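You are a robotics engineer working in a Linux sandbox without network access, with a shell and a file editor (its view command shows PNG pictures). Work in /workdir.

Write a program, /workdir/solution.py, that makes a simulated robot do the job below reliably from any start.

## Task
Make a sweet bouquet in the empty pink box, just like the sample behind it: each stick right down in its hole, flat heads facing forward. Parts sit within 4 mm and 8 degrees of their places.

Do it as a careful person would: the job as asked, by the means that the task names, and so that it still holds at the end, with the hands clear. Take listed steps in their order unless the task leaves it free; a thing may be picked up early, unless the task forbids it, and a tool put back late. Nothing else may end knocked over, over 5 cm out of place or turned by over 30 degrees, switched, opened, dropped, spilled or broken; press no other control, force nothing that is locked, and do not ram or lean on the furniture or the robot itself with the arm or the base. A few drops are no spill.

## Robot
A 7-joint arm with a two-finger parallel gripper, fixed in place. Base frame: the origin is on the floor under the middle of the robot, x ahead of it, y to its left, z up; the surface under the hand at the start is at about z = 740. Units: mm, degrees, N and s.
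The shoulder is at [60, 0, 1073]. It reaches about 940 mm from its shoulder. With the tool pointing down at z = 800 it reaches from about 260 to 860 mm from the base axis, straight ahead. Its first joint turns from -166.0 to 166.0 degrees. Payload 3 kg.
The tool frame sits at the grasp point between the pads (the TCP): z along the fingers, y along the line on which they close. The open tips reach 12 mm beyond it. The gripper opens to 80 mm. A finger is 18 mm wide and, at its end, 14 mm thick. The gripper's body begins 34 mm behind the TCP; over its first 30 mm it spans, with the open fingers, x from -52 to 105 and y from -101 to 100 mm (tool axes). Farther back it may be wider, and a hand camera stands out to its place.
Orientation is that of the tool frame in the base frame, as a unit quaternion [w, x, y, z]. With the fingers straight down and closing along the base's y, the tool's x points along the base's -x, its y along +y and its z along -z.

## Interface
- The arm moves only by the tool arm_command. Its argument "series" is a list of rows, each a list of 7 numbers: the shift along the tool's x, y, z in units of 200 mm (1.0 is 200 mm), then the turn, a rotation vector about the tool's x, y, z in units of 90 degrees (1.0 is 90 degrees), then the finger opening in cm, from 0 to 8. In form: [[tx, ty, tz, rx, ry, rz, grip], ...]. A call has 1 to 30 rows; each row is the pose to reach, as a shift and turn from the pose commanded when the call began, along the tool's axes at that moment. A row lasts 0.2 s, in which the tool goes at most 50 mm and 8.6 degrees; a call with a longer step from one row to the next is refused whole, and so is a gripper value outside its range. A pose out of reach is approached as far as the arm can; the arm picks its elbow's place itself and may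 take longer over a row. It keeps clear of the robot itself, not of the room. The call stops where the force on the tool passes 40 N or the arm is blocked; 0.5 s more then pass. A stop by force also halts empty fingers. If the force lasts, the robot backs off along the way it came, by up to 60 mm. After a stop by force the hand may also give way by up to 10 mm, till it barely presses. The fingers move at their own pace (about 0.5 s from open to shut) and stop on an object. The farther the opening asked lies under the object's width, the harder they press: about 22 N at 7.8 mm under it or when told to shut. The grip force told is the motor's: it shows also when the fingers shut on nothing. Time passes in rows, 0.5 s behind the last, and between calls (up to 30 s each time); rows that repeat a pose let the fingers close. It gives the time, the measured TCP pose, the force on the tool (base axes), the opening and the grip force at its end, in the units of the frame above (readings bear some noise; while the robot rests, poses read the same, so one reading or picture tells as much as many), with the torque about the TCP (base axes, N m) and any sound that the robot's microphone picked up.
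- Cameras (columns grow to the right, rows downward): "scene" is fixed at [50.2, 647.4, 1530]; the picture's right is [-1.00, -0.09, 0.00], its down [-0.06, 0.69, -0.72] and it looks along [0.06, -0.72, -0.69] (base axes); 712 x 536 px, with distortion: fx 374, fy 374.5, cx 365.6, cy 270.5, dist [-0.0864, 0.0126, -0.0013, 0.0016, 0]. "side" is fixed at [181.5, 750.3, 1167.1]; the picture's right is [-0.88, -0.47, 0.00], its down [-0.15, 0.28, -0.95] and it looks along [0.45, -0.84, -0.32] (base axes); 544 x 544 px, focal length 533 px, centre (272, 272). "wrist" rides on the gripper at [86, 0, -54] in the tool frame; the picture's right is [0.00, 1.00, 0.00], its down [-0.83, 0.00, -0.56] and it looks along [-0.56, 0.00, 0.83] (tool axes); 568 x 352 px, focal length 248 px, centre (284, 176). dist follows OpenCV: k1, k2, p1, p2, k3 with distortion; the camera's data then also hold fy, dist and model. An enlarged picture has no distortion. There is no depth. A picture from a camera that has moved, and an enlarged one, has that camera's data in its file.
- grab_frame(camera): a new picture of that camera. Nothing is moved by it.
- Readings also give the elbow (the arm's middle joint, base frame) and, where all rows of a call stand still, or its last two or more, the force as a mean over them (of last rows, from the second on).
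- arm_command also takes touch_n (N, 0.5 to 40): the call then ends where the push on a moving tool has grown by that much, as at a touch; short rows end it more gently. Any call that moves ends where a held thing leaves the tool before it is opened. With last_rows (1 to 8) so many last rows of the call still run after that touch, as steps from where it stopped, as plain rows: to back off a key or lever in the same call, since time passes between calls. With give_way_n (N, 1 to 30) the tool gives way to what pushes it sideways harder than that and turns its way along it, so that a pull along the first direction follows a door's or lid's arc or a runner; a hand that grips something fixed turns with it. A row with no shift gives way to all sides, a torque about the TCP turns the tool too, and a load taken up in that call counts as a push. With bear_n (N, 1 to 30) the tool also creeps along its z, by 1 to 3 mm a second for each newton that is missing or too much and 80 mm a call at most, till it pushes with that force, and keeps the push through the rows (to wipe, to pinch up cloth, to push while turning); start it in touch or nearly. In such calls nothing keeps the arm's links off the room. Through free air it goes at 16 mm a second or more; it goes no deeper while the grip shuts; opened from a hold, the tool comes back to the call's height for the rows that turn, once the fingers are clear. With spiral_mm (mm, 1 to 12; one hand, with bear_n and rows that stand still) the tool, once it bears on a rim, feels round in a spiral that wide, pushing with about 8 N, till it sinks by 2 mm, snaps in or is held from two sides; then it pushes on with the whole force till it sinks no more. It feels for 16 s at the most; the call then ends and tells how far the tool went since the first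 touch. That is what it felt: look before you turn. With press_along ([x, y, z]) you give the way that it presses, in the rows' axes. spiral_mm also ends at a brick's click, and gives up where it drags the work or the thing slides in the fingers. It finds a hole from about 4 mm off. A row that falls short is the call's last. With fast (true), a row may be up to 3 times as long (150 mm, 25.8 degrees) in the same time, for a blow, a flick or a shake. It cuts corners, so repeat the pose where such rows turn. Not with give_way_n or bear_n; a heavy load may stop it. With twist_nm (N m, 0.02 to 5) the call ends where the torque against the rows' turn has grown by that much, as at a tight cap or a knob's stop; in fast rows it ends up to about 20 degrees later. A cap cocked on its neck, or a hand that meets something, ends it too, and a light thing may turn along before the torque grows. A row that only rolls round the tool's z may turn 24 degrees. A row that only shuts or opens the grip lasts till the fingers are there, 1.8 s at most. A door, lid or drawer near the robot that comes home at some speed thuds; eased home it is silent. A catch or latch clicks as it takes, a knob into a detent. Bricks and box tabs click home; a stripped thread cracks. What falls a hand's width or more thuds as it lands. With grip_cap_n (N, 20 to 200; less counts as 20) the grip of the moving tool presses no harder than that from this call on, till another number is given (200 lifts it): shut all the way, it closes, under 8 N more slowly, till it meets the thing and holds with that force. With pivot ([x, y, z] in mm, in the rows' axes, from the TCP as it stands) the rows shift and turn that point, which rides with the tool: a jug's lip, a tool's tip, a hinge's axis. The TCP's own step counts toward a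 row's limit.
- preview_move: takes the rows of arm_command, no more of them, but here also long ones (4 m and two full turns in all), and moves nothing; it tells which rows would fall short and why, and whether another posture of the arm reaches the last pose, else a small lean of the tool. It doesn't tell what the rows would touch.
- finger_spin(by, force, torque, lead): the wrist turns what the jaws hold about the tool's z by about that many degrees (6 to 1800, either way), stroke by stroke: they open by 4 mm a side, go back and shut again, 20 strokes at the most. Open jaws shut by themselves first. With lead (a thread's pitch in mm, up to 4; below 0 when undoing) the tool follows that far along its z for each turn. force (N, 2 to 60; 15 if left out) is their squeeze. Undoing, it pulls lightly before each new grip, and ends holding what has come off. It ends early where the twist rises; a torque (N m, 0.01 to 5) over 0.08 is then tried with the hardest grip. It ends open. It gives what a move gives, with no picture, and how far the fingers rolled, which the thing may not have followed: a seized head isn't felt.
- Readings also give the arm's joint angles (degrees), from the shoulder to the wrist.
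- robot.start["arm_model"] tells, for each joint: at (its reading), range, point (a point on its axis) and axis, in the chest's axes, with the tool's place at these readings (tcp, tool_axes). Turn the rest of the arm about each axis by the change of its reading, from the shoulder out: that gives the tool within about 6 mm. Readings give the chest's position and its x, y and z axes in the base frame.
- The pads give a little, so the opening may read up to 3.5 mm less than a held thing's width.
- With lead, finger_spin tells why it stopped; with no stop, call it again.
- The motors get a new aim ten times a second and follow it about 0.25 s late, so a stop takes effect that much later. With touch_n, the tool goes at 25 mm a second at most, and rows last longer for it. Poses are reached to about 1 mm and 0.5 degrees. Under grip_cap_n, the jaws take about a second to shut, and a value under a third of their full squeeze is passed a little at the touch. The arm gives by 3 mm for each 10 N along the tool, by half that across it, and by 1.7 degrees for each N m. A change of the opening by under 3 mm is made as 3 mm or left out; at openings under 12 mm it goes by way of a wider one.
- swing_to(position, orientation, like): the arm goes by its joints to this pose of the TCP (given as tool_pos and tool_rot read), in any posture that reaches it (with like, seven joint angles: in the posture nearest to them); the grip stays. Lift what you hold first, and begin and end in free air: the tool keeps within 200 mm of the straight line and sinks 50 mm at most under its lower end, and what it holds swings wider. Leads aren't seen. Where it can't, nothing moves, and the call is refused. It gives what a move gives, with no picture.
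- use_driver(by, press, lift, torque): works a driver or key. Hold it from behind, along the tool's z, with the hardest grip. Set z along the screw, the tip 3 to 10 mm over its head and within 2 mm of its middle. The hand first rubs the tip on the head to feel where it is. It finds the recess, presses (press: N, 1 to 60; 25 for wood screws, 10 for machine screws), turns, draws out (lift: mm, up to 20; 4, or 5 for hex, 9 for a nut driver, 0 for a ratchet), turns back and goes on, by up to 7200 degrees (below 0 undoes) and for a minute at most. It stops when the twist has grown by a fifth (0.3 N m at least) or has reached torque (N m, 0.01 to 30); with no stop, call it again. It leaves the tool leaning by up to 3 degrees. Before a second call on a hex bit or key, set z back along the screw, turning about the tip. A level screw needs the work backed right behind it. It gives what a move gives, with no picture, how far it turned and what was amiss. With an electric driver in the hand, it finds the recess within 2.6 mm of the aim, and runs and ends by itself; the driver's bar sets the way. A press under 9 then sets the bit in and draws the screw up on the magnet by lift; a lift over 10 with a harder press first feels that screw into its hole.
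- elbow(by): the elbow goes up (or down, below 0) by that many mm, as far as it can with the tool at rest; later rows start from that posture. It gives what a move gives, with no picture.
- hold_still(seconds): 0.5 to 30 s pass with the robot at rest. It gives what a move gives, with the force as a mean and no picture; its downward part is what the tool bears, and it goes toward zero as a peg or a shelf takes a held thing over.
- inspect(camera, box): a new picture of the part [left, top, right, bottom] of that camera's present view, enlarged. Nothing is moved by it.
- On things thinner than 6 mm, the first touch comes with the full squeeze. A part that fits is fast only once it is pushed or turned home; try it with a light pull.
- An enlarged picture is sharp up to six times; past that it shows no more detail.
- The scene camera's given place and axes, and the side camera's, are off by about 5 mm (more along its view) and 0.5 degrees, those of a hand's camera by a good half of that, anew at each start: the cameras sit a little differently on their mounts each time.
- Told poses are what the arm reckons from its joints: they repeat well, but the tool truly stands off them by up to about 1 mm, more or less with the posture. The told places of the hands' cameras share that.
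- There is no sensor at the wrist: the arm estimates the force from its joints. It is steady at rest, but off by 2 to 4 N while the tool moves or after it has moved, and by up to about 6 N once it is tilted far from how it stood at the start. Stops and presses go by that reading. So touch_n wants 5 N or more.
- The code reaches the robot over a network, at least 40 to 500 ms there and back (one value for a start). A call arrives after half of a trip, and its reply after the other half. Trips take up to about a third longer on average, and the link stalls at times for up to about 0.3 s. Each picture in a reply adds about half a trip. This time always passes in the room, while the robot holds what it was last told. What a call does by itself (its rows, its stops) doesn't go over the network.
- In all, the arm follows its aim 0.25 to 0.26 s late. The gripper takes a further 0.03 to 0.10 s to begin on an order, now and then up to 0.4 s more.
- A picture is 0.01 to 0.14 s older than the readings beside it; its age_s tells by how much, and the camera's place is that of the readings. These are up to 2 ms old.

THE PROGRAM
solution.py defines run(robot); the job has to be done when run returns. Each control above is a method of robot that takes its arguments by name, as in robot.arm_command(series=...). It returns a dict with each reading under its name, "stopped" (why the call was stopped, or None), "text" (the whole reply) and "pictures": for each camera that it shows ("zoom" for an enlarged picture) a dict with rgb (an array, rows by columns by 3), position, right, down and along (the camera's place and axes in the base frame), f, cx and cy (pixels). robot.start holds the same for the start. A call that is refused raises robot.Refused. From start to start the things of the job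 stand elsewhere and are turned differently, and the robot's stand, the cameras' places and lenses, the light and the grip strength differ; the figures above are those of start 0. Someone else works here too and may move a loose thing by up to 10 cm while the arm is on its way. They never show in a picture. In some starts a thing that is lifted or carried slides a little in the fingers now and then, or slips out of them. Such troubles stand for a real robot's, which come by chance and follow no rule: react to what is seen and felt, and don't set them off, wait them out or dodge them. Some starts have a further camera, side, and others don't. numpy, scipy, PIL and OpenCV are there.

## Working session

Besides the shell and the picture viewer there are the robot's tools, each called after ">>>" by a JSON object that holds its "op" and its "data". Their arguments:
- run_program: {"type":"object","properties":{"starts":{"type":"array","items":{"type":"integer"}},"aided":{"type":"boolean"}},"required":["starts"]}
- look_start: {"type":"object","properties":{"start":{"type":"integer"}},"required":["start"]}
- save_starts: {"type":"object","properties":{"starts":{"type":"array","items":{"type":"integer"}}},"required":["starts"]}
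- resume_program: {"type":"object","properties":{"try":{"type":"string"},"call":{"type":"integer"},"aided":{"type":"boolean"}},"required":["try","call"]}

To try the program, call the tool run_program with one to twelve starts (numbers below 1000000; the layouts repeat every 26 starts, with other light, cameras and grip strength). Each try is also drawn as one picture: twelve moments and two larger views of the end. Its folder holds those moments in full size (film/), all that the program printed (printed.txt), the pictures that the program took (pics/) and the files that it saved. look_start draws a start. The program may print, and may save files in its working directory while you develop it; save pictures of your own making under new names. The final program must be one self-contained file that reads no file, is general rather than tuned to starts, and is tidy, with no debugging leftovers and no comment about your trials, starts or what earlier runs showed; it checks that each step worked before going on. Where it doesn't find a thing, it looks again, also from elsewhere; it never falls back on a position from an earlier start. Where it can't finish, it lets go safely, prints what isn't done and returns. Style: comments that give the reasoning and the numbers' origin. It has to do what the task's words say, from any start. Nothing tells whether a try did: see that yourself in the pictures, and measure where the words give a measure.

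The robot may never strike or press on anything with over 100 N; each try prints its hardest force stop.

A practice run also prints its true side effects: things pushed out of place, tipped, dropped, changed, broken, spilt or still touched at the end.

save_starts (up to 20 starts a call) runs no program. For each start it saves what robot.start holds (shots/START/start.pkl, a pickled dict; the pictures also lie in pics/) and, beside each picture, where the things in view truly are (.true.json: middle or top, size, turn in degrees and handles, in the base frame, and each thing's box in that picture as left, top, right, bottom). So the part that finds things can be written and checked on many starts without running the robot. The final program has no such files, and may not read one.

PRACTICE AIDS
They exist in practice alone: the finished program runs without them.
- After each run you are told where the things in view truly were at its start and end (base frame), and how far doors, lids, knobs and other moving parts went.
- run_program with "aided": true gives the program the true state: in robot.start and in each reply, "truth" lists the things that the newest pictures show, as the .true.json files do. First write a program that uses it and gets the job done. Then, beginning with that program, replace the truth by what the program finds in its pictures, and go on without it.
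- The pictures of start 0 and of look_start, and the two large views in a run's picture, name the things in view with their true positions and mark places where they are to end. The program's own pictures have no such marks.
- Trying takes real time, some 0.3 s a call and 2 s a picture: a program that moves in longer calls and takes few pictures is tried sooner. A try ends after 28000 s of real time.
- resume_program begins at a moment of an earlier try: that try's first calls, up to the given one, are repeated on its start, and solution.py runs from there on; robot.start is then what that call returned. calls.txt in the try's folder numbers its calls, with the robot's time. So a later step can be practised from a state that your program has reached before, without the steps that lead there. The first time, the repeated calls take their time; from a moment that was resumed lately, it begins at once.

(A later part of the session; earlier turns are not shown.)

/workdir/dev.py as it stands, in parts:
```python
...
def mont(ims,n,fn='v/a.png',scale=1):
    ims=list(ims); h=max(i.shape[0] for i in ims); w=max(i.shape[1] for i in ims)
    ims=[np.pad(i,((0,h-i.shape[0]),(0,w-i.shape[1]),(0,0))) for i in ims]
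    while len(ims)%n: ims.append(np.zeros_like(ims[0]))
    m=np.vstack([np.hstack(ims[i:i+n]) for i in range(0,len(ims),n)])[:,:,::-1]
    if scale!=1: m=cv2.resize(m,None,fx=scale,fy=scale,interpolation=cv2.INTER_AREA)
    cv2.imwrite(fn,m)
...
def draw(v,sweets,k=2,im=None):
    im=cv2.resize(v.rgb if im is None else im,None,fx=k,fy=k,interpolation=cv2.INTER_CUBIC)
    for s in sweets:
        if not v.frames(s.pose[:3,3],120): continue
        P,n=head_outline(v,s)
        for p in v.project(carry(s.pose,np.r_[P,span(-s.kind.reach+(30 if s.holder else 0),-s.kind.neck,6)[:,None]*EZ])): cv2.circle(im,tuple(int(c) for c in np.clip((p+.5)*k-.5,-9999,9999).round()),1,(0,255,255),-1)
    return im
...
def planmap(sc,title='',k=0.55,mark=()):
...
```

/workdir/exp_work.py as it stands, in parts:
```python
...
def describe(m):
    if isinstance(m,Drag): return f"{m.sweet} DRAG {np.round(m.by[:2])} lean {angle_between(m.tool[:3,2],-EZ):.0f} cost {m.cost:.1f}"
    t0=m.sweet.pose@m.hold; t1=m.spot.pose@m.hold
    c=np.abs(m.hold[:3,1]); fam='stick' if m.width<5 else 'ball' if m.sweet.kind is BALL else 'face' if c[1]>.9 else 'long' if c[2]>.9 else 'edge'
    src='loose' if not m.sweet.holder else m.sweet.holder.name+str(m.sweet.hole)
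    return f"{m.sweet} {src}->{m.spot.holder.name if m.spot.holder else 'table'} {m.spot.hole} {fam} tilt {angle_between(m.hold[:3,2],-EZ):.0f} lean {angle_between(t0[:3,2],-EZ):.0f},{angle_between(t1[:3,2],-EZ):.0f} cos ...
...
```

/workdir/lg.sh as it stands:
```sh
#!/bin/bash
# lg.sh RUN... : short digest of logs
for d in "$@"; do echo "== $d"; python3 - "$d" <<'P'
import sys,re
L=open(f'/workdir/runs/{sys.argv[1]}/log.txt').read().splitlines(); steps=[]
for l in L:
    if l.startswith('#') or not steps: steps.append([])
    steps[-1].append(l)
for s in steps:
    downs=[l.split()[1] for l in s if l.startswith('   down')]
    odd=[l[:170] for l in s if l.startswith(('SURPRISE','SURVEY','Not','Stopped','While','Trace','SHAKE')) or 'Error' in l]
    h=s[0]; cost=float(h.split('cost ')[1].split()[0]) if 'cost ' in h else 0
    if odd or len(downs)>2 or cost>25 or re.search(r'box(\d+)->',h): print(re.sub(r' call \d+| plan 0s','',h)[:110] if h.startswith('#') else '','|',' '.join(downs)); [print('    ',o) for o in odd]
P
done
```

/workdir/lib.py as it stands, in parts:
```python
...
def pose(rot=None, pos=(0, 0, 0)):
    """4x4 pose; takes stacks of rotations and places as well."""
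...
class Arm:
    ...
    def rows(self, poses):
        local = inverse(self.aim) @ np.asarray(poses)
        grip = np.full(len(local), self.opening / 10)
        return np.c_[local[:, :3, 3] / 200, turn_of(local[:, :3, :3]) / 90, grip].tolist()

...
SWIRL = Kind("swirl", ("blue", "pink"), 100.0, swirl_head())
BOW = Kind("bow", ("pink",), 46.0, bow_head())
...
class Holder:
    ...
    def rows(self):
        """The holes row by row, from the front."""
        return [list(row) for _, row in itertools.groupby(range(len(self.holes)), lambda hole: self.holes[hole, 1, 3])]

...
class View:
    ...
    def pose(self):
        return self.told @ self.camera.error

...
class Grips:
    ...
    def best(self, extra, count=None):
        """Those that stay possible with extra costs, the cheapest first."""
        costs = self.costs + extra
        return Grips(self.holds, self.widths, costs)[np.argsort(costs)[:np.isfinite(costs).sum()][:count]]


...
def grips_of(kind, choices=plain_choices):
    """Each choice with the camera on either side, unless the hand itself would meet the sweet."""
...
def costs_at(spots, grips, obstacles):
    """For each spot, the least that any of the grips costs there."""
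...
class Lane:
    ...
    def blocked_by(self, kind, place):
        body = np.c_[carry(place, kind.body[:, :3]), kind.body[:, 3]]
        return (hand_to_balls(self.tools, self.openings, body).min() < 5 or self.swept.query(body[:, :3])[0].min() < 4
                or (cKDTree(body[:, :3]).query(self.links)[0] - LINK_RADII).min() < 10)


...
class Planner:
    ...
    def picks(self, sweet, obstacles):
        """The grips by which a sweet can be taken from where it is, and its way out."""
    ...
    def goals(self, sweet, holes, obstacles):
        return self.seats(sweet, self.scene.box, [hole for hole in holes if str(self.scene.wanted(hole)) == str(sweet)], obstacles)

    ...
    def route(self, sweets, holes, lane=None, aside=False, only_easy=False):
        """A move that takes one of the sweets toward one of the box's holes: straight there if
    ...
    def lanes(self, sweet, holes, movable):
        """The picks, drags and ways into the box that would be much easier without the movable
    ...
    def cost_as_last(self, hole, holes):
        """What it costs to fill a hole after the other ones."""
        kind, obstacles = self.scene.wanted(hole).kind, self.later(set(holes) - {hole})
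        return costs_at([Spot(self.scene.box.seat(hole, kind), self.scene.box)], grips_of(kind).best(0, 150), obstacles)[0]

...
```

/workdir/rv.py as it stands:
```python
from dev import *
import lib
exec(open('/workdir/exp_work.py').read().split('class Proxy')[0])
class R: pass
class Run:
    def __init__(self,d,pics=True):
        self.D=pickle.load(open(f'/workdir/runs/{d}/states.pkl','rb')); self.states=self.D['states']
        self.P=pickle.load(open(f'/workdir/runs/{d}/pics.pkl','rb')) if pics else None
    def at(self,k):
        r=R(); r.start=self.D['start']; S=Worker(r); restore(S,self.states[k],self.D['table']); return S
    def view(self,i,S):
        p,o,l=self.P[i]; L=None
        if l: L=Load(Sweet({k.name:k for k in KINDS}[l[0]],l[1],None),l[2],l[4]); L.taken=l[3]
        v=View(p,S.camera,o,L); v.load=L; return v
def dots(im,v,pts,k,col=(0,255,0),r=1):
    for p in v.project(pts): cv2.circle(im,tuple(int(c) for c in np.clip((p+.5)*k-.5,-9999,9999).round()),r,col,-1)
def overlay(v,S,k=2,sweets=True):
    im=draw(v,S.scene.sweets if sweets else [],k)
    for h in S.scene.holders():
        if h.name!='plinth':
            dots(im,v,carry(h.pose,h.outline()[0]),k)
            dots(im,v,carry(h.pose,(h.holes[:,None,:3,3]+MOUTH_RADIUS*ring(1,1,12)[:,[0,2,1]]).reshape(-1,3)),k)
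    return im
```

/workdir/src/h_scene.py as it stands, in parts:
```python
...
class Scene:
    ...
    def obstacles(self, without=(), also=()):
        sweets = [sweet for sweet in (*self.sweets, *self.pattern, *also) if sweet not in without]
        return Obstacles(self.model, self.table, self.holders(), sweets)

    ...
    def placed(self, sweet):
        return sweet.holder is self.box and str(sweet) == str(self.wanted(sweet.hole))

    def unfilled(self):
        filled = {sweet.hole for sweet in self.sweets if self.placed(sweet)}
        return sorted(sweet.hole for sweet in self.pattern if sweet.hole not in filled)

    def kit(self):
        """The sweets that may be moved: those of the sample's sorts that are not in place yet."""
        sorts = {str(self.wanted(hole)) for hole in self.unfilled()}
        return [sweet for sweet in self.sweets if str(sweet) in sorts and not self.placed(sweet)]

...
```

```bash
cd /workdir; ./lg.sh 032_start2 032_start10 032_start14 032_start24 | cut -c1-170
```

```text
== 032_start2
 | 
     SHAKE box [-45. -12.] 4.0
#1 pic 4 plan 7s orange toffee loose->table None edge tilt 90 lean 0,0 cost 33.4 | 6.9
#2 pic 7 plan 2s red ball stand7->box 5 ball tilt 15 lean 16,7 cost 0.5 | 
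     SURPRISE the box is no longer where it was
     SURVEY [601.4  46.8 785.4] pics 10 13 17 s lacking [] ['pink swirl [704. 478. 750.] q0.85', 'orange toffee [ 753. -319.  747.] q0.69', 'yellow ball [ 411. -260.  754
#4 pic 16 plan 2s green ball stand8->box 3 ball tilt 15 lean 19,16 cost 0.5 | 0.2
     SHAKE pink swirl [79. -7.]
     SHAKE orange toffee [22. 96.]
     SHAKE yellow ball [74. 49.]
     SHAKE orange toffee [ 35. -22.]
     SHAKE orange toffee [43. -2.]
#5 pic 20 plan 5s red ball stand2->box 1 ball tilt 30 lean 32,19 cost 1.0 | 
     SURPRISE a yellow ball is no longer where it was
     SURVEY [ 484.9 -211.7  754. ] pics 23 32 70 s lacking [] ['pink swirl [783. 472. 750.] q0.85', 'orange toffee [634. 327. 809.] q0.64', 'orange toffee [ 753. -320.  7
#7 pic 35 plan 2s yellow ball stand0->box 2 ball tilt 0 lean 2,7 cost 0.0 | 
     SURPRISE a pink bow is no longer where it was
     SURVEY [592.  336.6 793.2] pics 36 58 180 s lacking [] ['orange toffee [ 753. -319.  747.] q0.86', 'yellow ball [ 411. -260.  754.] q0.69', 'orange toffee [ 342. -19
     SHAKE box [-24. -12.] 8.0
#8 pic 58 plan 4s yellow ball stand0->box 2 ball tilt 0 lean 2,7 cost 0.0 | 
     SURPRISE a green ball is no longer where it was
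     SURVEY [639.9  48.5 819.7] pics 61 81 143 s lacking [] ['orange toffee [ 753. -319.  747.] q0.86', 'yellow ball [ 411. -260.  754.] q0.69', 'orange toffee [ 342. -19
#11 pic 88 plan 1s yellow ball stand3->box 4 ball tilt 0 lean 1,7 cost 0.0 | -0.5
     SHAKE stand [18.  1.] 10.0
#12 pic 95 plan 4s pink swirl stand3->box 7 face tilt 15 lean 15,19 cost 0.5 | 
     SURPRISE the stand is no longer where it was
     SURVEY [ 622.9 -180.4  776.4] pics 96 99 22 s lacking [] ['orange toffee [ 752. -319.  747.] q0.86', 'orange toffee [ 342. -199.  747.] q0.76', 'orange toffee [600. 
#15 pic 110 plan 9s blue swirl stand3->stand 2 edge tilt 63 lean 62,63 cost 13.9 | 
     SURPRISE a yellow ball is no longer where it was
     SURVEY [653.8  11.4 819.2] pics 111 114 18 s lacking [] ['orange toffee [ 753. -319.  747.] q0.86', 'orange toffee [ 342. -199.  747.] q0.76', 'orange toffee [600. 3
#17 pic 121 plan 3s blue swirl stand3->box 9 edge tilt 15 lean 14,19 cost 2.0 | -0.7
     SHAKE box [-66. -24.] 7.0
#18 pic 125 blue swirl box9->box 9 face tilt 0 lean 14,12 cost 0.0 | 
     SURPRISE a green ball is no longer where it was
     SURVEY [598.2  36.8 820.1] pics 126 129 13 s lacking [] ['orange toffee [ 753. -318.  747.] q0.86', 'orange toffee [ 342. -198.  747.] q0.76', 'orange toffee [600. 3
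#19 pic 132 plan 7s pink swirl loose->table None edge tilt 96 lean 9,10 cost 31.0 | 
     SURPRISE the fingers did not get a pink swirl between them
     SURVEY [704.5 477.7 750. ] pics 133 138 27 s lacking [] ['orange toffee [ 753. -318.  747.] q0.86', 'orange toffee [ 342. -198.  747.] q0.76', 'orange toffee [601. 3
#29 pic 185 plan 3s orange toffee loose->stand 7 edge tilt 75 lean 15,75 cost 28.5 | -2.5 -2.5
== 032_start10
 | 
     SHAKE box [-52.   5.] 13.0
#1 pic 4 plan 2s green ball stand0->box 3 ball tilt 0 lean 2,2 cost 0.0 | 
     SURPRISE the box is no longer where it was
     SURVEY [511.  -19.9 785.3] pics 7 10 20 s lacking [] ['yellow ball [ 505. -430.  754.] q0.73']
#2 pic 10 plan 1s green ball loose->box 3 ball tilt 0 lean 3,2 cost 0.0 | -0.1
     SHAKE stand [55. 63.] 9.0
#4 pic 17 plan 1s red ball stand2->box 1 ball tilt 15 lean 16,14 cost 0.5 | 
     SURPRISE a red ball is no longer where it was
     SURVEY [591.7 216.2 810.8] pics 18 21 19 s lacking [] ['yellow ball [ 506. -431.  754.] q0.73']
     SHAKE yellow ball [-1. 41.]
#7 pic 29 plan 6s yellow ball loose->table None ball tilt 90 lean 6,0 cost 20.2 | 
     SURPRISE a yellow ball is no longer where it was
     SURVEY [ 505.9 -390.   753.9] pics 30 35 31 s lacking [] ['yellow ball [ 506. -431.  754.] q0.77']
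     SHAKE box [24.  1.] 12.0
#9 pic 38 plan 3s yellow ball loose->stand 0 ball tilt 75 lean 14,75 cost 14.2 | 
     SURPRISE a green ball is no longer where it was
     SURVEY [574.8 -18.5 819.9] pics 41 44 23 s lacking [] []
#11 pic 47 plan 1s yellow ball stand0->box 2 ball tilt 0 lean 1,7 cost 0.0 | 0.1
     SHAKE stand [ 80. -19.] 12.0
#12 pic 54 plan 1s pink swirl stand5->box 7 edge tilt 15 lean 14,16 cost 2.1 | 
     SURPRISE a gold star is no longer where it was
     SURVEY [ 759.  -242.9  886.1] pics 55 58 20 s lacking [] []
#14 pic 65 blue swirl box6->box 6 face tilt 0 lean 14,12 cost 0.0 | -0.4
#16 pic 70 pink swirl box8->box 8 face tilt 0 lean 6,4 cost 0.0 | -0.9
#17 pic 71 plan 1s blue swirl stand4->box 9 face tilt 0 lean 2,12 cost 0.0 | -0.8
     SHAKE box [-70.  -5.] 6.0
#19 pic 79 plan 1s pink swirl stand4->box 7 face tilt 0 lean 1,4 cost 0.0 | 
     SURPRISE a green ball is no longer where it was
     SURVEY [483.1 -21.  820.1] pics 82 85 22 s lacking [] []
#21 pic 91 blue swirl box9->box 9 face tilt 0 lean 14,12 cost 0.0 | -0.5
== 032_start14
 | 
     SHAKE box [-67.  11.] 13.0
#0 pic 0 plan 6s green ball stand8->box 3 ball tilt 15 lean 17,14 cost 0.5 | 
     SURPRISE the box is no longer where it was
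     SURVEY [538.1  -9.6 786.5] pics 3 20 83 s lacking [] ['orange toffee [ 813. -218.  749.] q0.72', 'orange toffee [760. 102. 748.] q0.70']
#2 pic 23 plan 3s orange toffee loose->stand 8 stick tilt 75 lean 15,75 cost 18.5 | -2.0
     SHAKE stand [-45.   2.] 15.0
#4 pic 30 plan 2s yellow ball stand6->box 4 ball tilt 15 lean 18,13 cost 0.5 | -0.9
     SHAKE orange toffee [-12.  60.]
#5 pic 34 plan 1s red ball stand2->box 5 ball tilt 15 lean 14,7 cost 0.5 | 
     SURPRISE a purple ball is no longer where it was
     SURVEY [513.6 285.2 812.9] pics 35 38 17 s lacking [] ['orange toffee [ 802. -158.  749.] q0.72']
#7 pic 42 plan 3s red ball stand6->box 5 ball tilt 15 lean 15,20 cost 0.5 | 
     SURPRISE a orange toffee is no longer where it was
     SURVEY [ 801.7 -158.3  748.5] pics 45 50 36 s lacking [] ['orange toffee [ 814. -218.  749.] q0.68']
#9 pic 56 plan 10s orange toffee loose->stand 6 long tilt 90 lean 0,90 cost 28.0 | -2.6 -2.9
#11 pic 64 pink swirl box7->box 7 face tilt 0 lean 6,4 cost 0.0 | 0.1
     SHAKE stand [-62.  27.] 5.0
#13 pic 69 plan 2s blue swirl stand5->stand 6 face tilt 60 lean 60,60 cost 12.1 | 
     SURPRISE a gold star is no longer where it was
     SURVEY [ 585.1 -177.1  887.5] pics 70 73 26 s lacking [] []
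#17 pic 88 plan 2s blue swirl stand3->stand 0 edge tilt 15 lean 14,15 cost 8.0 | -0.0
     SHAKE box [51. 26.] 14.0
#18 pic 92 plan 1s blue swirl stand0->box 9 face tilt 0 lean 1,12 cost 0.0 | 
     SURPRISE a green ball is no longer where it was
     SURVEY [642.9  -1.9 821.3] pics 93 96 12 s lacking [] []
#24 pic 122 orange toffee box12->box 12 face tilt 0 lean 2,2 cost 0.0 | 0.1
== 032_start24
 | 
     SHAKE box [-18.  18.] 13.0
#0 pic 0 plan 6s pink swirl DRAG [-69.  58.] lean 30 cost 129.8 | 
#1 pic 3 plan 6s pink bow DRAG [-15. -26.] lean 10 cost 19.1 | 
     SURPRISE a pink bow does not lie where it was left
     SURVEY [239.7 784.2 751.8] pics 6 11 43 s lacking [] ['red ball [586. 143. 754.] q0.72', 'orange toffee [802. 216. 751.] q0.78', 'yellow ball [707. 126. 754.] q0.85'
#2 pic 11 plan 3s green ball stand8->box 3 ball tilt 15 lean 16,17 cost 0.5 | 0.2
     SHAKE stand [38.  5.] 11.0
#3 pic 15 plan 3s red ball stand6->box 1 ball tilt 15 lean 16,7 cost 0.5 | 
     SURPRISE a purple ball is no longer where it was
     SURVEY [289.2 579.4 810.6] pics 16 19 15 s lacking [] ['red ball [589. 141. 754.] q0.72', 'orange toffee [802. 216. 751.] q0.78', 'yellow ball [707. 126. 754.] q0.85
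#4 pic 19 plan 3s red ball stand6->box 1 ball tilt 0 lean 0,14 cost 0.0 | -0.6
     SHAKE red ball [ 12. -66.]
     SHAKE orange toffee [-45. -53.]
     SHAKE yellow ball [50. 70.]
     SHAKE orange toffee [-72.  29.]
     SHAKE pink swirl [ 16. -41.]
#5 pic 23 plan 5s pink swirl DRAG [ 120. -208.] lean 0 cost 50.2 | 
     SURPRISE a pink swirl is no longer where it was
     SURVEY [670.3 501.1 746.2] pics 24 35 88 s lacking [] ['pink swirl [652. 543. 746.] q0.89', 'orange toffee [803. 216. 750.] q0.83', 'orange toffee [364. 799. 747.] q
#7 pic 39 plan 6s red ball loose->box 5 ball tilt 75 lean 19,89 cost 12.5 | -1.9
     SHAKE box [-23. -68.] 8.0
#9 pic 46 plan 5s yellow ball loose->stand 6 ball tilt 75 lean 18,75 cost 14.5 | 
     SURPRISE a yellow ball is no longer where it was
     SURVEY [-20.4 580.  753.8] pics 47 54 55 s lacking [] ['pink swirl [653. 541. 746.] q0.89', 'orange toffee [803. 216. 750.] q0.83', 'orange toffee [366. 798. 747.] q
#10 pic 54 plan 5s yellow ball loose->stand 8 ball tilt 75 lean 6,75 cost 14.3 | 
     SURPRISE the arm was stopped on its way (stopped in row 6: the held thing left the tool; the commanded pose is now the measured one)
     SURVEY [ 66.2 537.7 822.4] pics 55 60 30 s lacking [] ['pink swirl [653. 541. 746.] q0.89', 'orange toffee [803. 216. 750.] q0.83', 'orange toffee [367. 799. 747.] q
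#11 pic 60 plan 10s yellow ball loose->stand 8 ball tilt 90 lean 5,90 cost 20.0 | -1.1
     SHAKE stand [-4. 15.] 10.0
#13 pic 71 plan 15s pink bow DRAG [-150.    0.] lean 0 cost 34.0 | 
     SURPRISE a pink bow does not lie where it was left
     SURVEY [244.  777.8 748.4] pics 74 96 233 s lacking [] ['pink swirl [652. 542. 746.] q0.89', 'orange toffee [365. 799. 747.] q0.72', 'orange toffee [802. 216. 750.] 
#14 pic 99 plan 11s pink swirl DRAG [ 120. -208.] lean 10 cost 58.9 | 
#17 pic 110 blue swirl box9->box 9 face tilt 0 lean 14,12 cost 0.0 | -0.0
     SHAKE box [-44.  -5.] 6.0
#18 pic 111 plan 11s orange toffee stand0->stand 3 face tilt 0 lean 1,0 cost 6.0 | 
     SURPRISE a green ball is no longer where it was
     SURVEY [430.4 462.9 820. ] pics 114 117 18 s lacking [] ['orange toffee [365. 799. 747.] q0.72', 'orange toffee [802. 217. 750.] q0.80', 'pink bow [155. 798. 752.] q
#22 pic 131 plan 9s orange toffee DRAG [  60. -104.] lean 30 cost 31.1 | 
#24 pic 138 plan 11s orange toffee DRAG [  3. -20.] lean 20 cost 27.8 | 
#26 pic 145 plan 8s green ball box3->stand 5 ball tilt 30 lean 29,30 cost 7.0 | -0.1
#27 pic 149 plan 5s pink swirl box7->stand 4 face tilt 0 lean 7,0 cost 15.0 | 0.9
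#30 pic 161 blue swirl box6->box 6 face tilt 0 lean 14,12 cost 0.0 | -0.5
#32 pic 166 plan 8s green ball box3->stand 8 ball tilt 30 lean 30,30 cost 10.0 | -0.7
#33 pic 170 plan 4s pink swirl box7->stand 5 face tilt 0 lean 5,0 cost 18.0 | 0.7
#35 pic 178 plan 6s pink swirl stand5->box 7 face tilt 0 lean 2,4 cost 0.0 | 
     SURPRISE a pink swirl did not come up (stopped in row 6: the held thing left the tool; the commanded pose is now the measured one)
     SURVEY [234.2 677.6 846.3] pics 179 182 24 s lacking [] ['orange toffee [802. 217. 750.] q0.80', 'pink bow [154. 798. 752.] q0.58', 'pink swirl [771. 335. 746.] q0.7
#37 pic 189 plan 8s green ball box3->stand 8 ball tilt 45 lean 43,45 cost 13.5 | 0.1
#38 pic 193 plan 4s pink swirl box7->stand 4 face tilt 0 lean 5,0 cost 21.0 | -0.2
#41 pic 205 plan 10s green ball box3->stand 8 ball tilt 45 lean 44,45 cost 16.6 | 0.4
#42 pic 209 plan 4s pink swirl box7->stand 5 face tilt 0 lean 5,0 cost 24.0 | -0.1
#45 pic 221 plan 9s green ball box3->stand 8 ball tilt 30 lean 31,30 cost 19.0 | -0.7
#46 pic 225 plan 4s pink swirl box7->stand 5 face tilt 0 lean 5,0 cost 27.0 | 0.6
#48 pic 233 plan 5s pink swirl stand5->box 7 face tilt 0 lean 1,4 cost 0.0 | 0.3
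     Stopped: dev cap.
     Not done: the pink bow for hole 0 is not in its place.
     Not done: the pink swirl for hole 8 is not in its place.
     Not done: the gold star for hole 10 is not in its place.
     Not done: the orange toffee for hole 11 is not in its place.
     Not done: the orange toffee for hole 12 is not in its place.
     Not done: the orange toffee for hole 13 is not in its place.
     Not done: the gold star for hole 14 is not in its place.
     Traceback (most recent call last):
     IndexError: list index out of range
```

```bash
cd /workdir && grep -E "^#|TRUE moved|lies|dragged|SURP" runs/032_start24/log.txt | cut -c1-150 | sed -n 1,125p | grep -v "TRUE moved ball" | sed 's/call [0-9]* pic [0-9]* plan//'; grep -n "def planmap" -A25 dev.py
```

```text
#0  6s pink swirl DRAG [-69.  58.] lean 30 cost 129.8
   dragged [-68.   57.8  -0.4] None [ 4.1 -1.9  5.3]
   lies [-1.5 -0.6  0. ] 0.4 81.2
      TRUE moved swirl lollipop [679.0, 514.0, 746.0] yaw -137.0 tilt 90 91
#1  6s pink bow DRAG [-15. -26.] lean 10 cost 19.1
   dragged [-15.  -24.9  -4.1] None [2.  0.8 6.8]
   lies [ 428.9 -217.5   -5.6] 16.0 81.2
SURPRISE a pink bow does not lie where it was left
      TRUE moved bow pick [255.0, 765.0, 748.0] yaw 43.0 tilt 90 10
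      TRUE moved toffee pick [308.0, 801.0, 747.0] yaw 88.0 tilt 90 12
#2  3s green ball stand8->box 3 ball tilt 15 lean 16,17 cost 0.5
      TRUE moved purple ball lollipop [242.0, 583.0, 785.0] yaw -48.0 tilt 1 999
#3  3s red ball stand6->box 1 ball tilt 15 lean 16,7 cost 0.5
SURPRISE a purple ball is no longer where it was
#4  3s red ball stand6->box 1 ball tilt 0 lean 0,14 cost 0.0
      TRUE moved stick rack [647.0, 264.0, 758.0] yaw -41.0 tilt 0 999
#5  5s pink swirl DRAG [ 120. -208.] lean 0 cost 50.2
SURPRISE a pink swirl is no longer where it was
#6  3s yellow ball stand8->box 2 ball tilt 15 lean 15,13 cost 0.5
#7  6s red ball loose->box 5 ball tilt 75 lean 19,89 cost 12.5
#8  8s yellow ball loose->table None ball tilt 90 lean 4,0 cost 18.8
   lies [-0.7  0.  -0.2] 8.8 82.1
#9  5s yellow ball loose->stand 6 ball tilt 75 lean 18,75 cost 14.5
SURPRISE a yellow ball is no longer where it was
#10  5s yellow ball loose->stand 8 ball tilt 75 lean 6,75 cost 14.3
SURPRISE the arm was stopped on its way (stopped in row 6: the held thing left the tool; the commanded pose is now the measured one)
#11  10s yellow ball loose->stand 8 ball tilt 90 lean 5,90 cost 20.0
#12  2s yellow ball stand8->box 4 ball tilt 15 lean 16,21 cost 0.5
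#13  15s pink bow DRAG [-150.    0.] lean 0 cost 34.0
   dragged [-149.3   -0.2  -16.5] None [-0.2 -0.8  2.8]
   lies [ 342.8 -319.3   70.7] 163.4 80.5
SURPRISE a pink bow does not lie where it was left
#14  11s pink swirl DRAG [ 120. -208.] lean 10 cost 58.9
   dragged [ 120.7 -207.3   -0.1] None [0.4 1.5 5. ]
   lies [-2.   0.7  0. ] 0.2 78.8
#15  12s pink swirl stand5->box 7 face tilt 0 lean 2,4 cost 0.0
#16  10s blue swirl stand3->box 9 edge tilt 15 lean 14,19 cost 2.5
#17  0s blue swirl box9->box 9 face tilt 0 lean 14,12 cost 0.0
#18  11s orange toffee stand0->stand 3 face tilt 0 lean 1,0 cost 6.0
SURPRISE a green ball is no longer where it was
#19  2s orange toffee loose->stand 0 face tilt 1 lean 2,1 cost 9.0
#20  11s gold star stand1->stand 0 face tilt 0 lean 2,0 cost 6.0
#21  12s orange toffee stand0->stand 7 face tilt 0 lean 2,0 cost 12.0
#22  9s orange toffee DRAG [  60. -104.] lean 30 cost 31.1
   dragged [  60.5 -103.8   -0.6] None [-0.1  2.7  4.9]
   lies [-1.7  2.8 -0. ] 2.9 93.8
#23  10s gold star stand6->stand 1 face tilt 0 lean 2,0 cost 9.0
#24  11s orange toffee DRAG [  3. -20.] lean 20 cost 27.8
   dragged [  3.9 -18.5  -0.1] None [-4.2 -1.3  7.4]
   lies [-0.2  0.4 -0. ] 1.6 91.8
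#25  10s orange toffee stand7->stand 3 face tilt 0 lean 1,0 cost 21.0
#26  8s green ball box3->stand 5 ball tilt 30 lean 29,30 cost 7.0
#27  5s pink swirl box7->stand 4 face tilt 0 lean 7,0 cost 15.0
#28  4s green ball stand5->box 3 ball tilt 0 lean 1,2 cost 0.0
#29  5s blue swirl stand3->box 6 edge tilt 15 lean 14,19 cost 2.0
#30  0s blue swirl box6->box 6 face tilt 0 lean 14,12 cost 0.0
#31  5s pink swirl stand4->box 7 face tilt 0 lean 1,4 cost 0.0
#32  8s green ball box3->stand 8 ball tilt 30 lean 30,30 cost 10.0
#33  4s pink swirl box7->stand 5 face tilt 0 lean 5,0 cost 18.0
#34  3s green ball stand8->box 3 ball tilt 0 lean 1,2 cost 0.2
#35  6s pink swirl stand5->box 7 face tilt 0 lean 2,4 cost 0.0
SURPRISE a pink swirl did not come up (stopped in row 6: the held thing left the tool; the commanded pose is now the measured one)
#36  5s pink swirl stand5->box 7 face tilt 0 lean 2,4 cost 0.0
#37  8s green ball box3->stand 8 ball tilt 45 lean 43,45 cost 13.5
#38  4s pink swirl box7->stand 4 face tilt 0 lean 5,0 cost 21.0
#39  3s green ball stand8->box 3 ball tilt 0 lean 1,2 cost 0.0
#40  5s pink swirl stand4->box 7 face tilt 0 lean 1,4 cost 0.0
#41  10s green ball box3->stand 8 ball tilt 45 lean 44,45 cost 16.6
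#42  4s pink swirl box7->stand 5 face tilt 0 lean 5,0 cost 24.0
#43  4s green ball stand8->box 3 ball tilt 0 lean 1,2 cost 0.0
#44  5s pink swirl stand5->box 7 face tilt 0 lean 1,4 cost 0.0
#45  9s green ball box3->stand 8 ball tilt 30 lean 31,30 cost 19.0
#46  4s pink swirl box7->stand 5 face tilt 0 lean 5,0 cost 27.0
#47  3s green ball stand8->box 3 ball tilt 15 lean 15,15 cost 0.5
#48  5s pink swirl stand5->box 7 face tilt 0 lean 1,4 cost 0.0
70:def planmap(sc,title='',k=0.55,mark=()):
71-    c=sc.box.pose[:3,3]; A=sc.table.axes; ax=max([s*A[:,i] for i in (0,1) for s in (1,-1)],key=lambda v:v@c); ay=np.cross(EZ,ax)
72-    H,Wd=int(820*k),int(1100*k); y0=c@ay
73-    def px(p): p=np.asarray(p,float); return np.stack([Wd/2-(p@ay-y0)*k,(1050-p@ax)*k],-1)
74-    u,v=np.meshgrid(np.arange(Wd),np.arange(H)); P=((Wd/2-u)/k+y0)[...,None]*ay+(1050-v/k)[...,None]*ax+sc.table.z*EZ
75-    im=np.full((H,Wd,3),(200,170,120),np.uint8); im[sc.table.inside(P)<0]=(90,90,90); im[sc.table.pillar_distance(P)<0]=(60,60,60)
76-    r=np.linalg.norm(P[...,:2],axis=-1); im[np.abs(r-860)<1.2]=(255,255,255)
77-    for h in sc.holders()[::-1]: cv2.fillConvexPoly(im,cv2.convexHull(px(h.corners()).astype(np.int32)),{'white':(250,240,240),'dark':(80,50,40),'wood':(160,130,90)}[h.shade])
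78-    for q in px(carry(sc.box.pose,sc.box.holes[:,:3,3])): cv2.circle(im,tuple(q.astype(int)),1,(0,0,0),-1)
79-    for s in sorted(sc.sweets+sc.pattern,key=lambda s:s.pose[2,3]):
80-        cv2.line(im,tuple(px(s.pose[:3,3]).astype(int)),tuple(px(carry(s.pose,s.kind.tip)).astype(int)),(255,255,255),2)
81-        for part in s.kind.parts: cv2.fillConvexPoly(im,cv2.convexHull(px(carry(s.pose,part)).astype(np.int32)),PAL[s.colour])
82-        if s in mark: cv2.circle(im,tuple(px(s.pose[:3,3]).astype(int)),22,(0,0,0),1)
83-    cv2.putText(im,title,(5,H-8),0,.7,(0,0,0),2); return im
84-WORLDS=[f'010_start{s}' for s in (0,1,2,3,6,7)]+[f'011_start{s}' for s in (11,12,13,14,18,24)]
85-WORLDS+=[f'013_start{s}' for s in (4,5,8,9,10,15,16)]+[f'014_start{s}' for s in (17,19,20,21,22,23,25)]
86-WORLDS.sort(key=lambda d:int(d.split('start')[1]))
87-import copyreg
88-def _kind(n): return next(k for k in KINDS if k.name==n)
89-copyreg.pickle(Kind,lambda k:(_kind,(k.name,)))
90-def simstate(n,k): return pickle.load(open(f'/workdir/v/ps/{n}_{k}.pkl','rb'))
```

```bash
cd /workdir && cat > t.py <<'E'
from rv import *
r=Run('032_start24',False)
mont([planmap(r.at(k).scene,str(k),0.7) for k in (0,13,18,32)],2)
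S=r.at(32)
for s in S.scene.sweets:
    if not s.holder: print(s,s.pose[:3,3].round(),np.hypot(*s.pose[:2,3]).round(),S.planner.picks(s,S.scene.obstacles([s]))[0].costs[:2])
print(S.planner.rows(),S.planner.detours)
E
python t.py
```

```text
orange toffee [802. 217. 750.] 831.0 [8.8 8.8]
pink bow [155. 798. 752.] 813.0 [10.3 10.4]
pink swirl [771. 336. 746.] 841.0 [8. 8.]
orange toffee [428. 680. 747.] 803.0 [7.  7.2]
[[8], [10, 11, 12, 13, 14], [0]] Counter({'orange toffee': 6, 'pink swirl': 4, 'yellow ball': 3, 'pink bow': 2, 'gold star': 2, 'green ball': 1, 'red ball': 0, 'blue swirl': 0})
```

View /workdir/v/a.png

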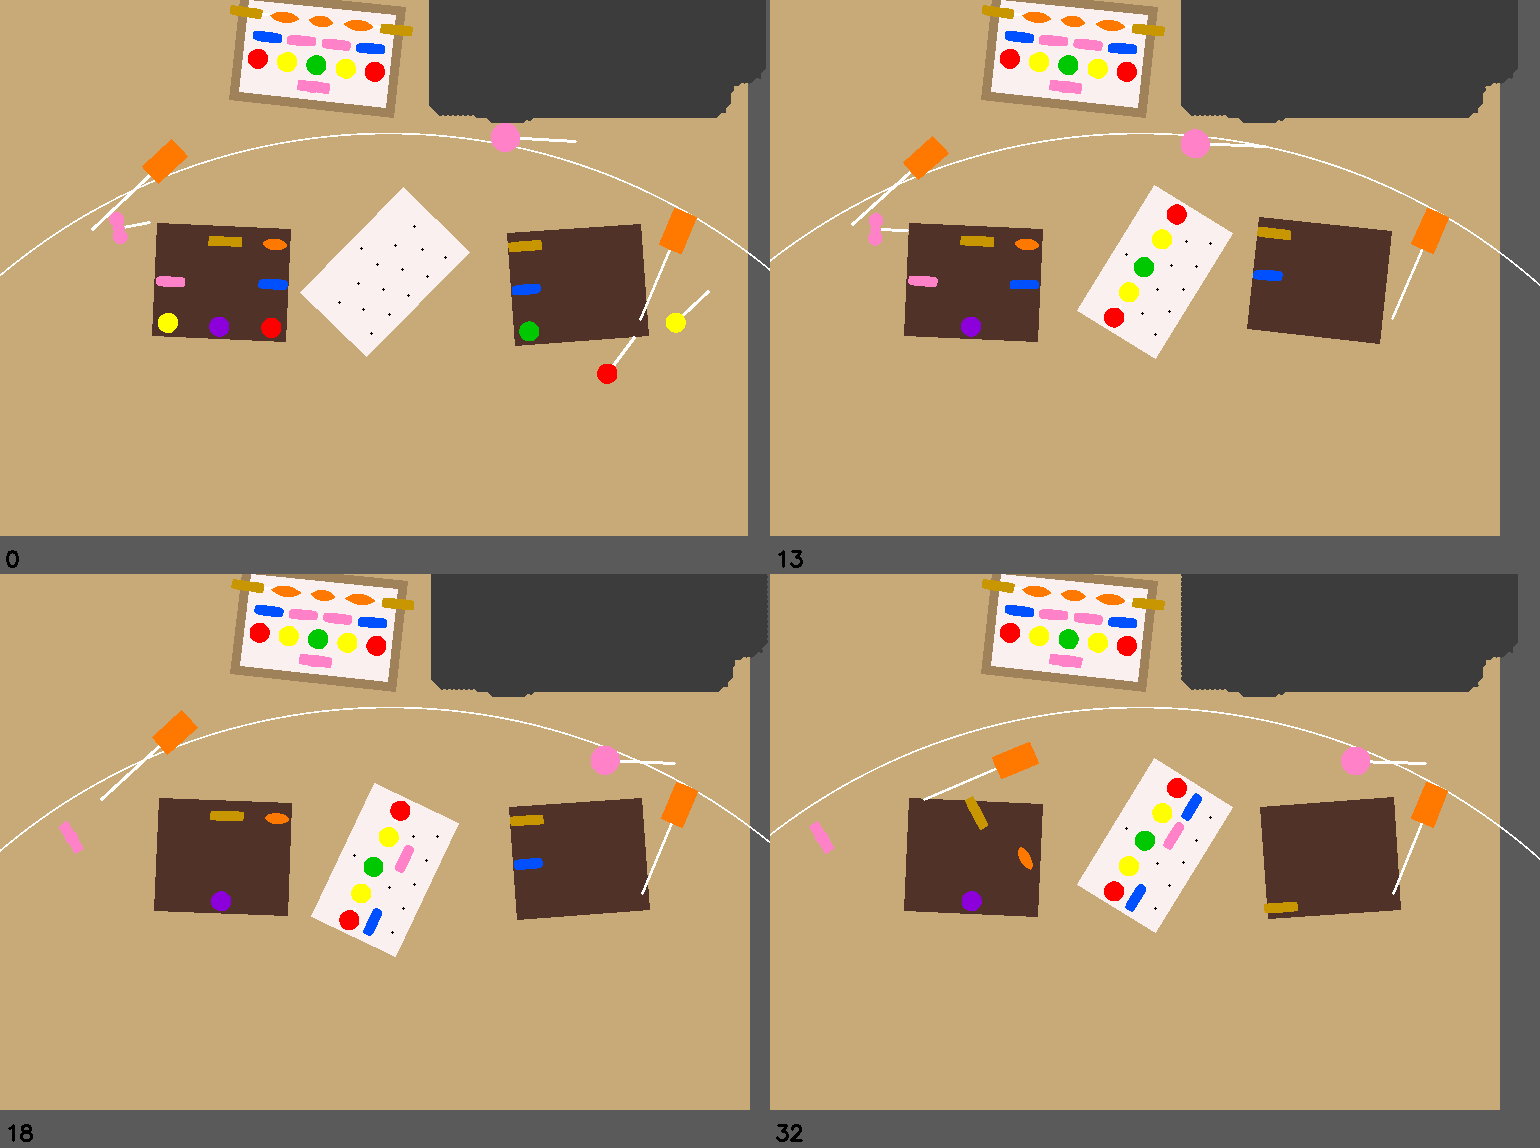

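```bash
cd /workdir && cat > t.py <<'E'
from rv import *
r=Run('032_start24',False)
for k in (15,16,32,33,34,35):
    S=r.at(k); P=S.planner; sc=S.scene
    row=[h for h in (6,7,8,9) if h in sc.unfilled()]
    print(k,'rows',P.rows(),'last',{h:round(P.cost_as_last(h,row),1) for h in row})
    s=[s for s in sc.sweets if not s.holder and s.kind is SWIRL][0]; full=sc.obstacles([s])
    print('  now',costs_at(P.goals(s,[8],full),grips_of(SWIRL).best(0,60),full), costs_at(P.goals(s,[8],full),grips_of(SWIRL).best(0,150),full))
    if k==32:
        m=P.route([s],[8]); print(m and describe(m))
        movable=[o for o in sc.sweets if (o in sc.kit() or sc.placed(o)) and o is not s]
        for c,l in P.lanes(s,[8],movable): print(round(c,1),l.tools[0,:3,3].round(),[f'{o}{o.hole}' for o in movable if l.blocked_by(o.kind,o.pose)])
E
python t.py
```

```text
15 rows [[6, 7, 8, 9], [10, 11, 12, 13, 14], [0]] last {6: np.float64(0.0), 7: np.float64(0.0), 8: np.float64(0.0), 9: np.float64(0.0)}
  now [0. 0.] [0. 0.]
16 rows [[6, 8, 9], [10, 11, 12, 13, 14], [0]] last {6: np.float64(0.0), 8: np.float64(0.0), 9: np.float64(0.0)}
  now [0. 0.] [0. 0.]
32 rows [[8], [10, 11, 12, 13, 14], [0]] last {8: np.float64(0.0)}
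  now [0. 0.] [0. 0.]
pink swirl loose->stand 8 edge tilt 80 lean 10,80 cost 28.3
33 rows [[3], [8], [10, 11, 12, 13, 14], [0]] last {8: np.float64(0.0)}
  now [0. 0.] [0. 0.]
34 rows [[3], [7, 8], [10, 11, 12, 13, 14], [0]] last {7: np.float64(0.0), 8: np.float64(0.0)}
  now [0. 0.] [0. 0.]
35 rows [[7, 8], [10, 11, 12, 13, 14], [0]] last {7: np.float64(0.0), 8: np.float64(0.0)}
  now [0. 0.] [0. 0.]
```

```bash
cd /workdir && cat > t.py <<'E'
from rv import *
r=Run('032_start24')
ims=[]
for k,ii in ((1,(3,4,5)),(13,(71,72,73)),(14,(94,95,96))):
    S=r.at(k)
    for i in ii:
        v=r.view(i,S); ims.append(draw(v,[s for s in S.scene.sweets if s.kind is BOW],1))
mont(ims,3)
for k in (0,1,2,13,14):
    for s in r.at(k).scene.sweets:
        if s.kind is BOW: print(k,s.pose[:3,3].round(1),'z',s.pose[:3,2].round(2),'y',s.pose[:3,1].round(2),round(s.quality,2))
E
python t.py; grep -n "SURVEY" runs/032_start24/log.txt | sed -n 6p | cut -c1-400
```

```text
0 [239.7 784.2 751.8] z [-0.8  0.6  0.1] y [ 0.1 -0.1  1. ] 0.43
1 [239.7 784.2 751.8] z [-0.8  0.6  0.1] y [ 0.1 -0.1  1. ] 0.43
2 [240.7 775.5 755.7] z [-0.7  0.7  0.2] y [-0.3 -0.5  0.8] 0.38
13 [244.  777.8 748.4] z [-0.7  0.7 -0. ] y [-0.1  0.   1. ] 0.44
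14 [154.8 797.8 752.4] z [-0. -0. -1.] y [ 1.  -0.2 -0. ] 0.58
124:SURVEY [244.  777.8 748.4] pics 74 96 233 s lacking [] ['pink swirl [652. 542. 746.] q0.89', 'orange toffee [365. 799. 747.] q0.72', 'orange toffee [802. 216. 750.] q0.80', 'pink bow [155. 798. 752.] q0.58']
```

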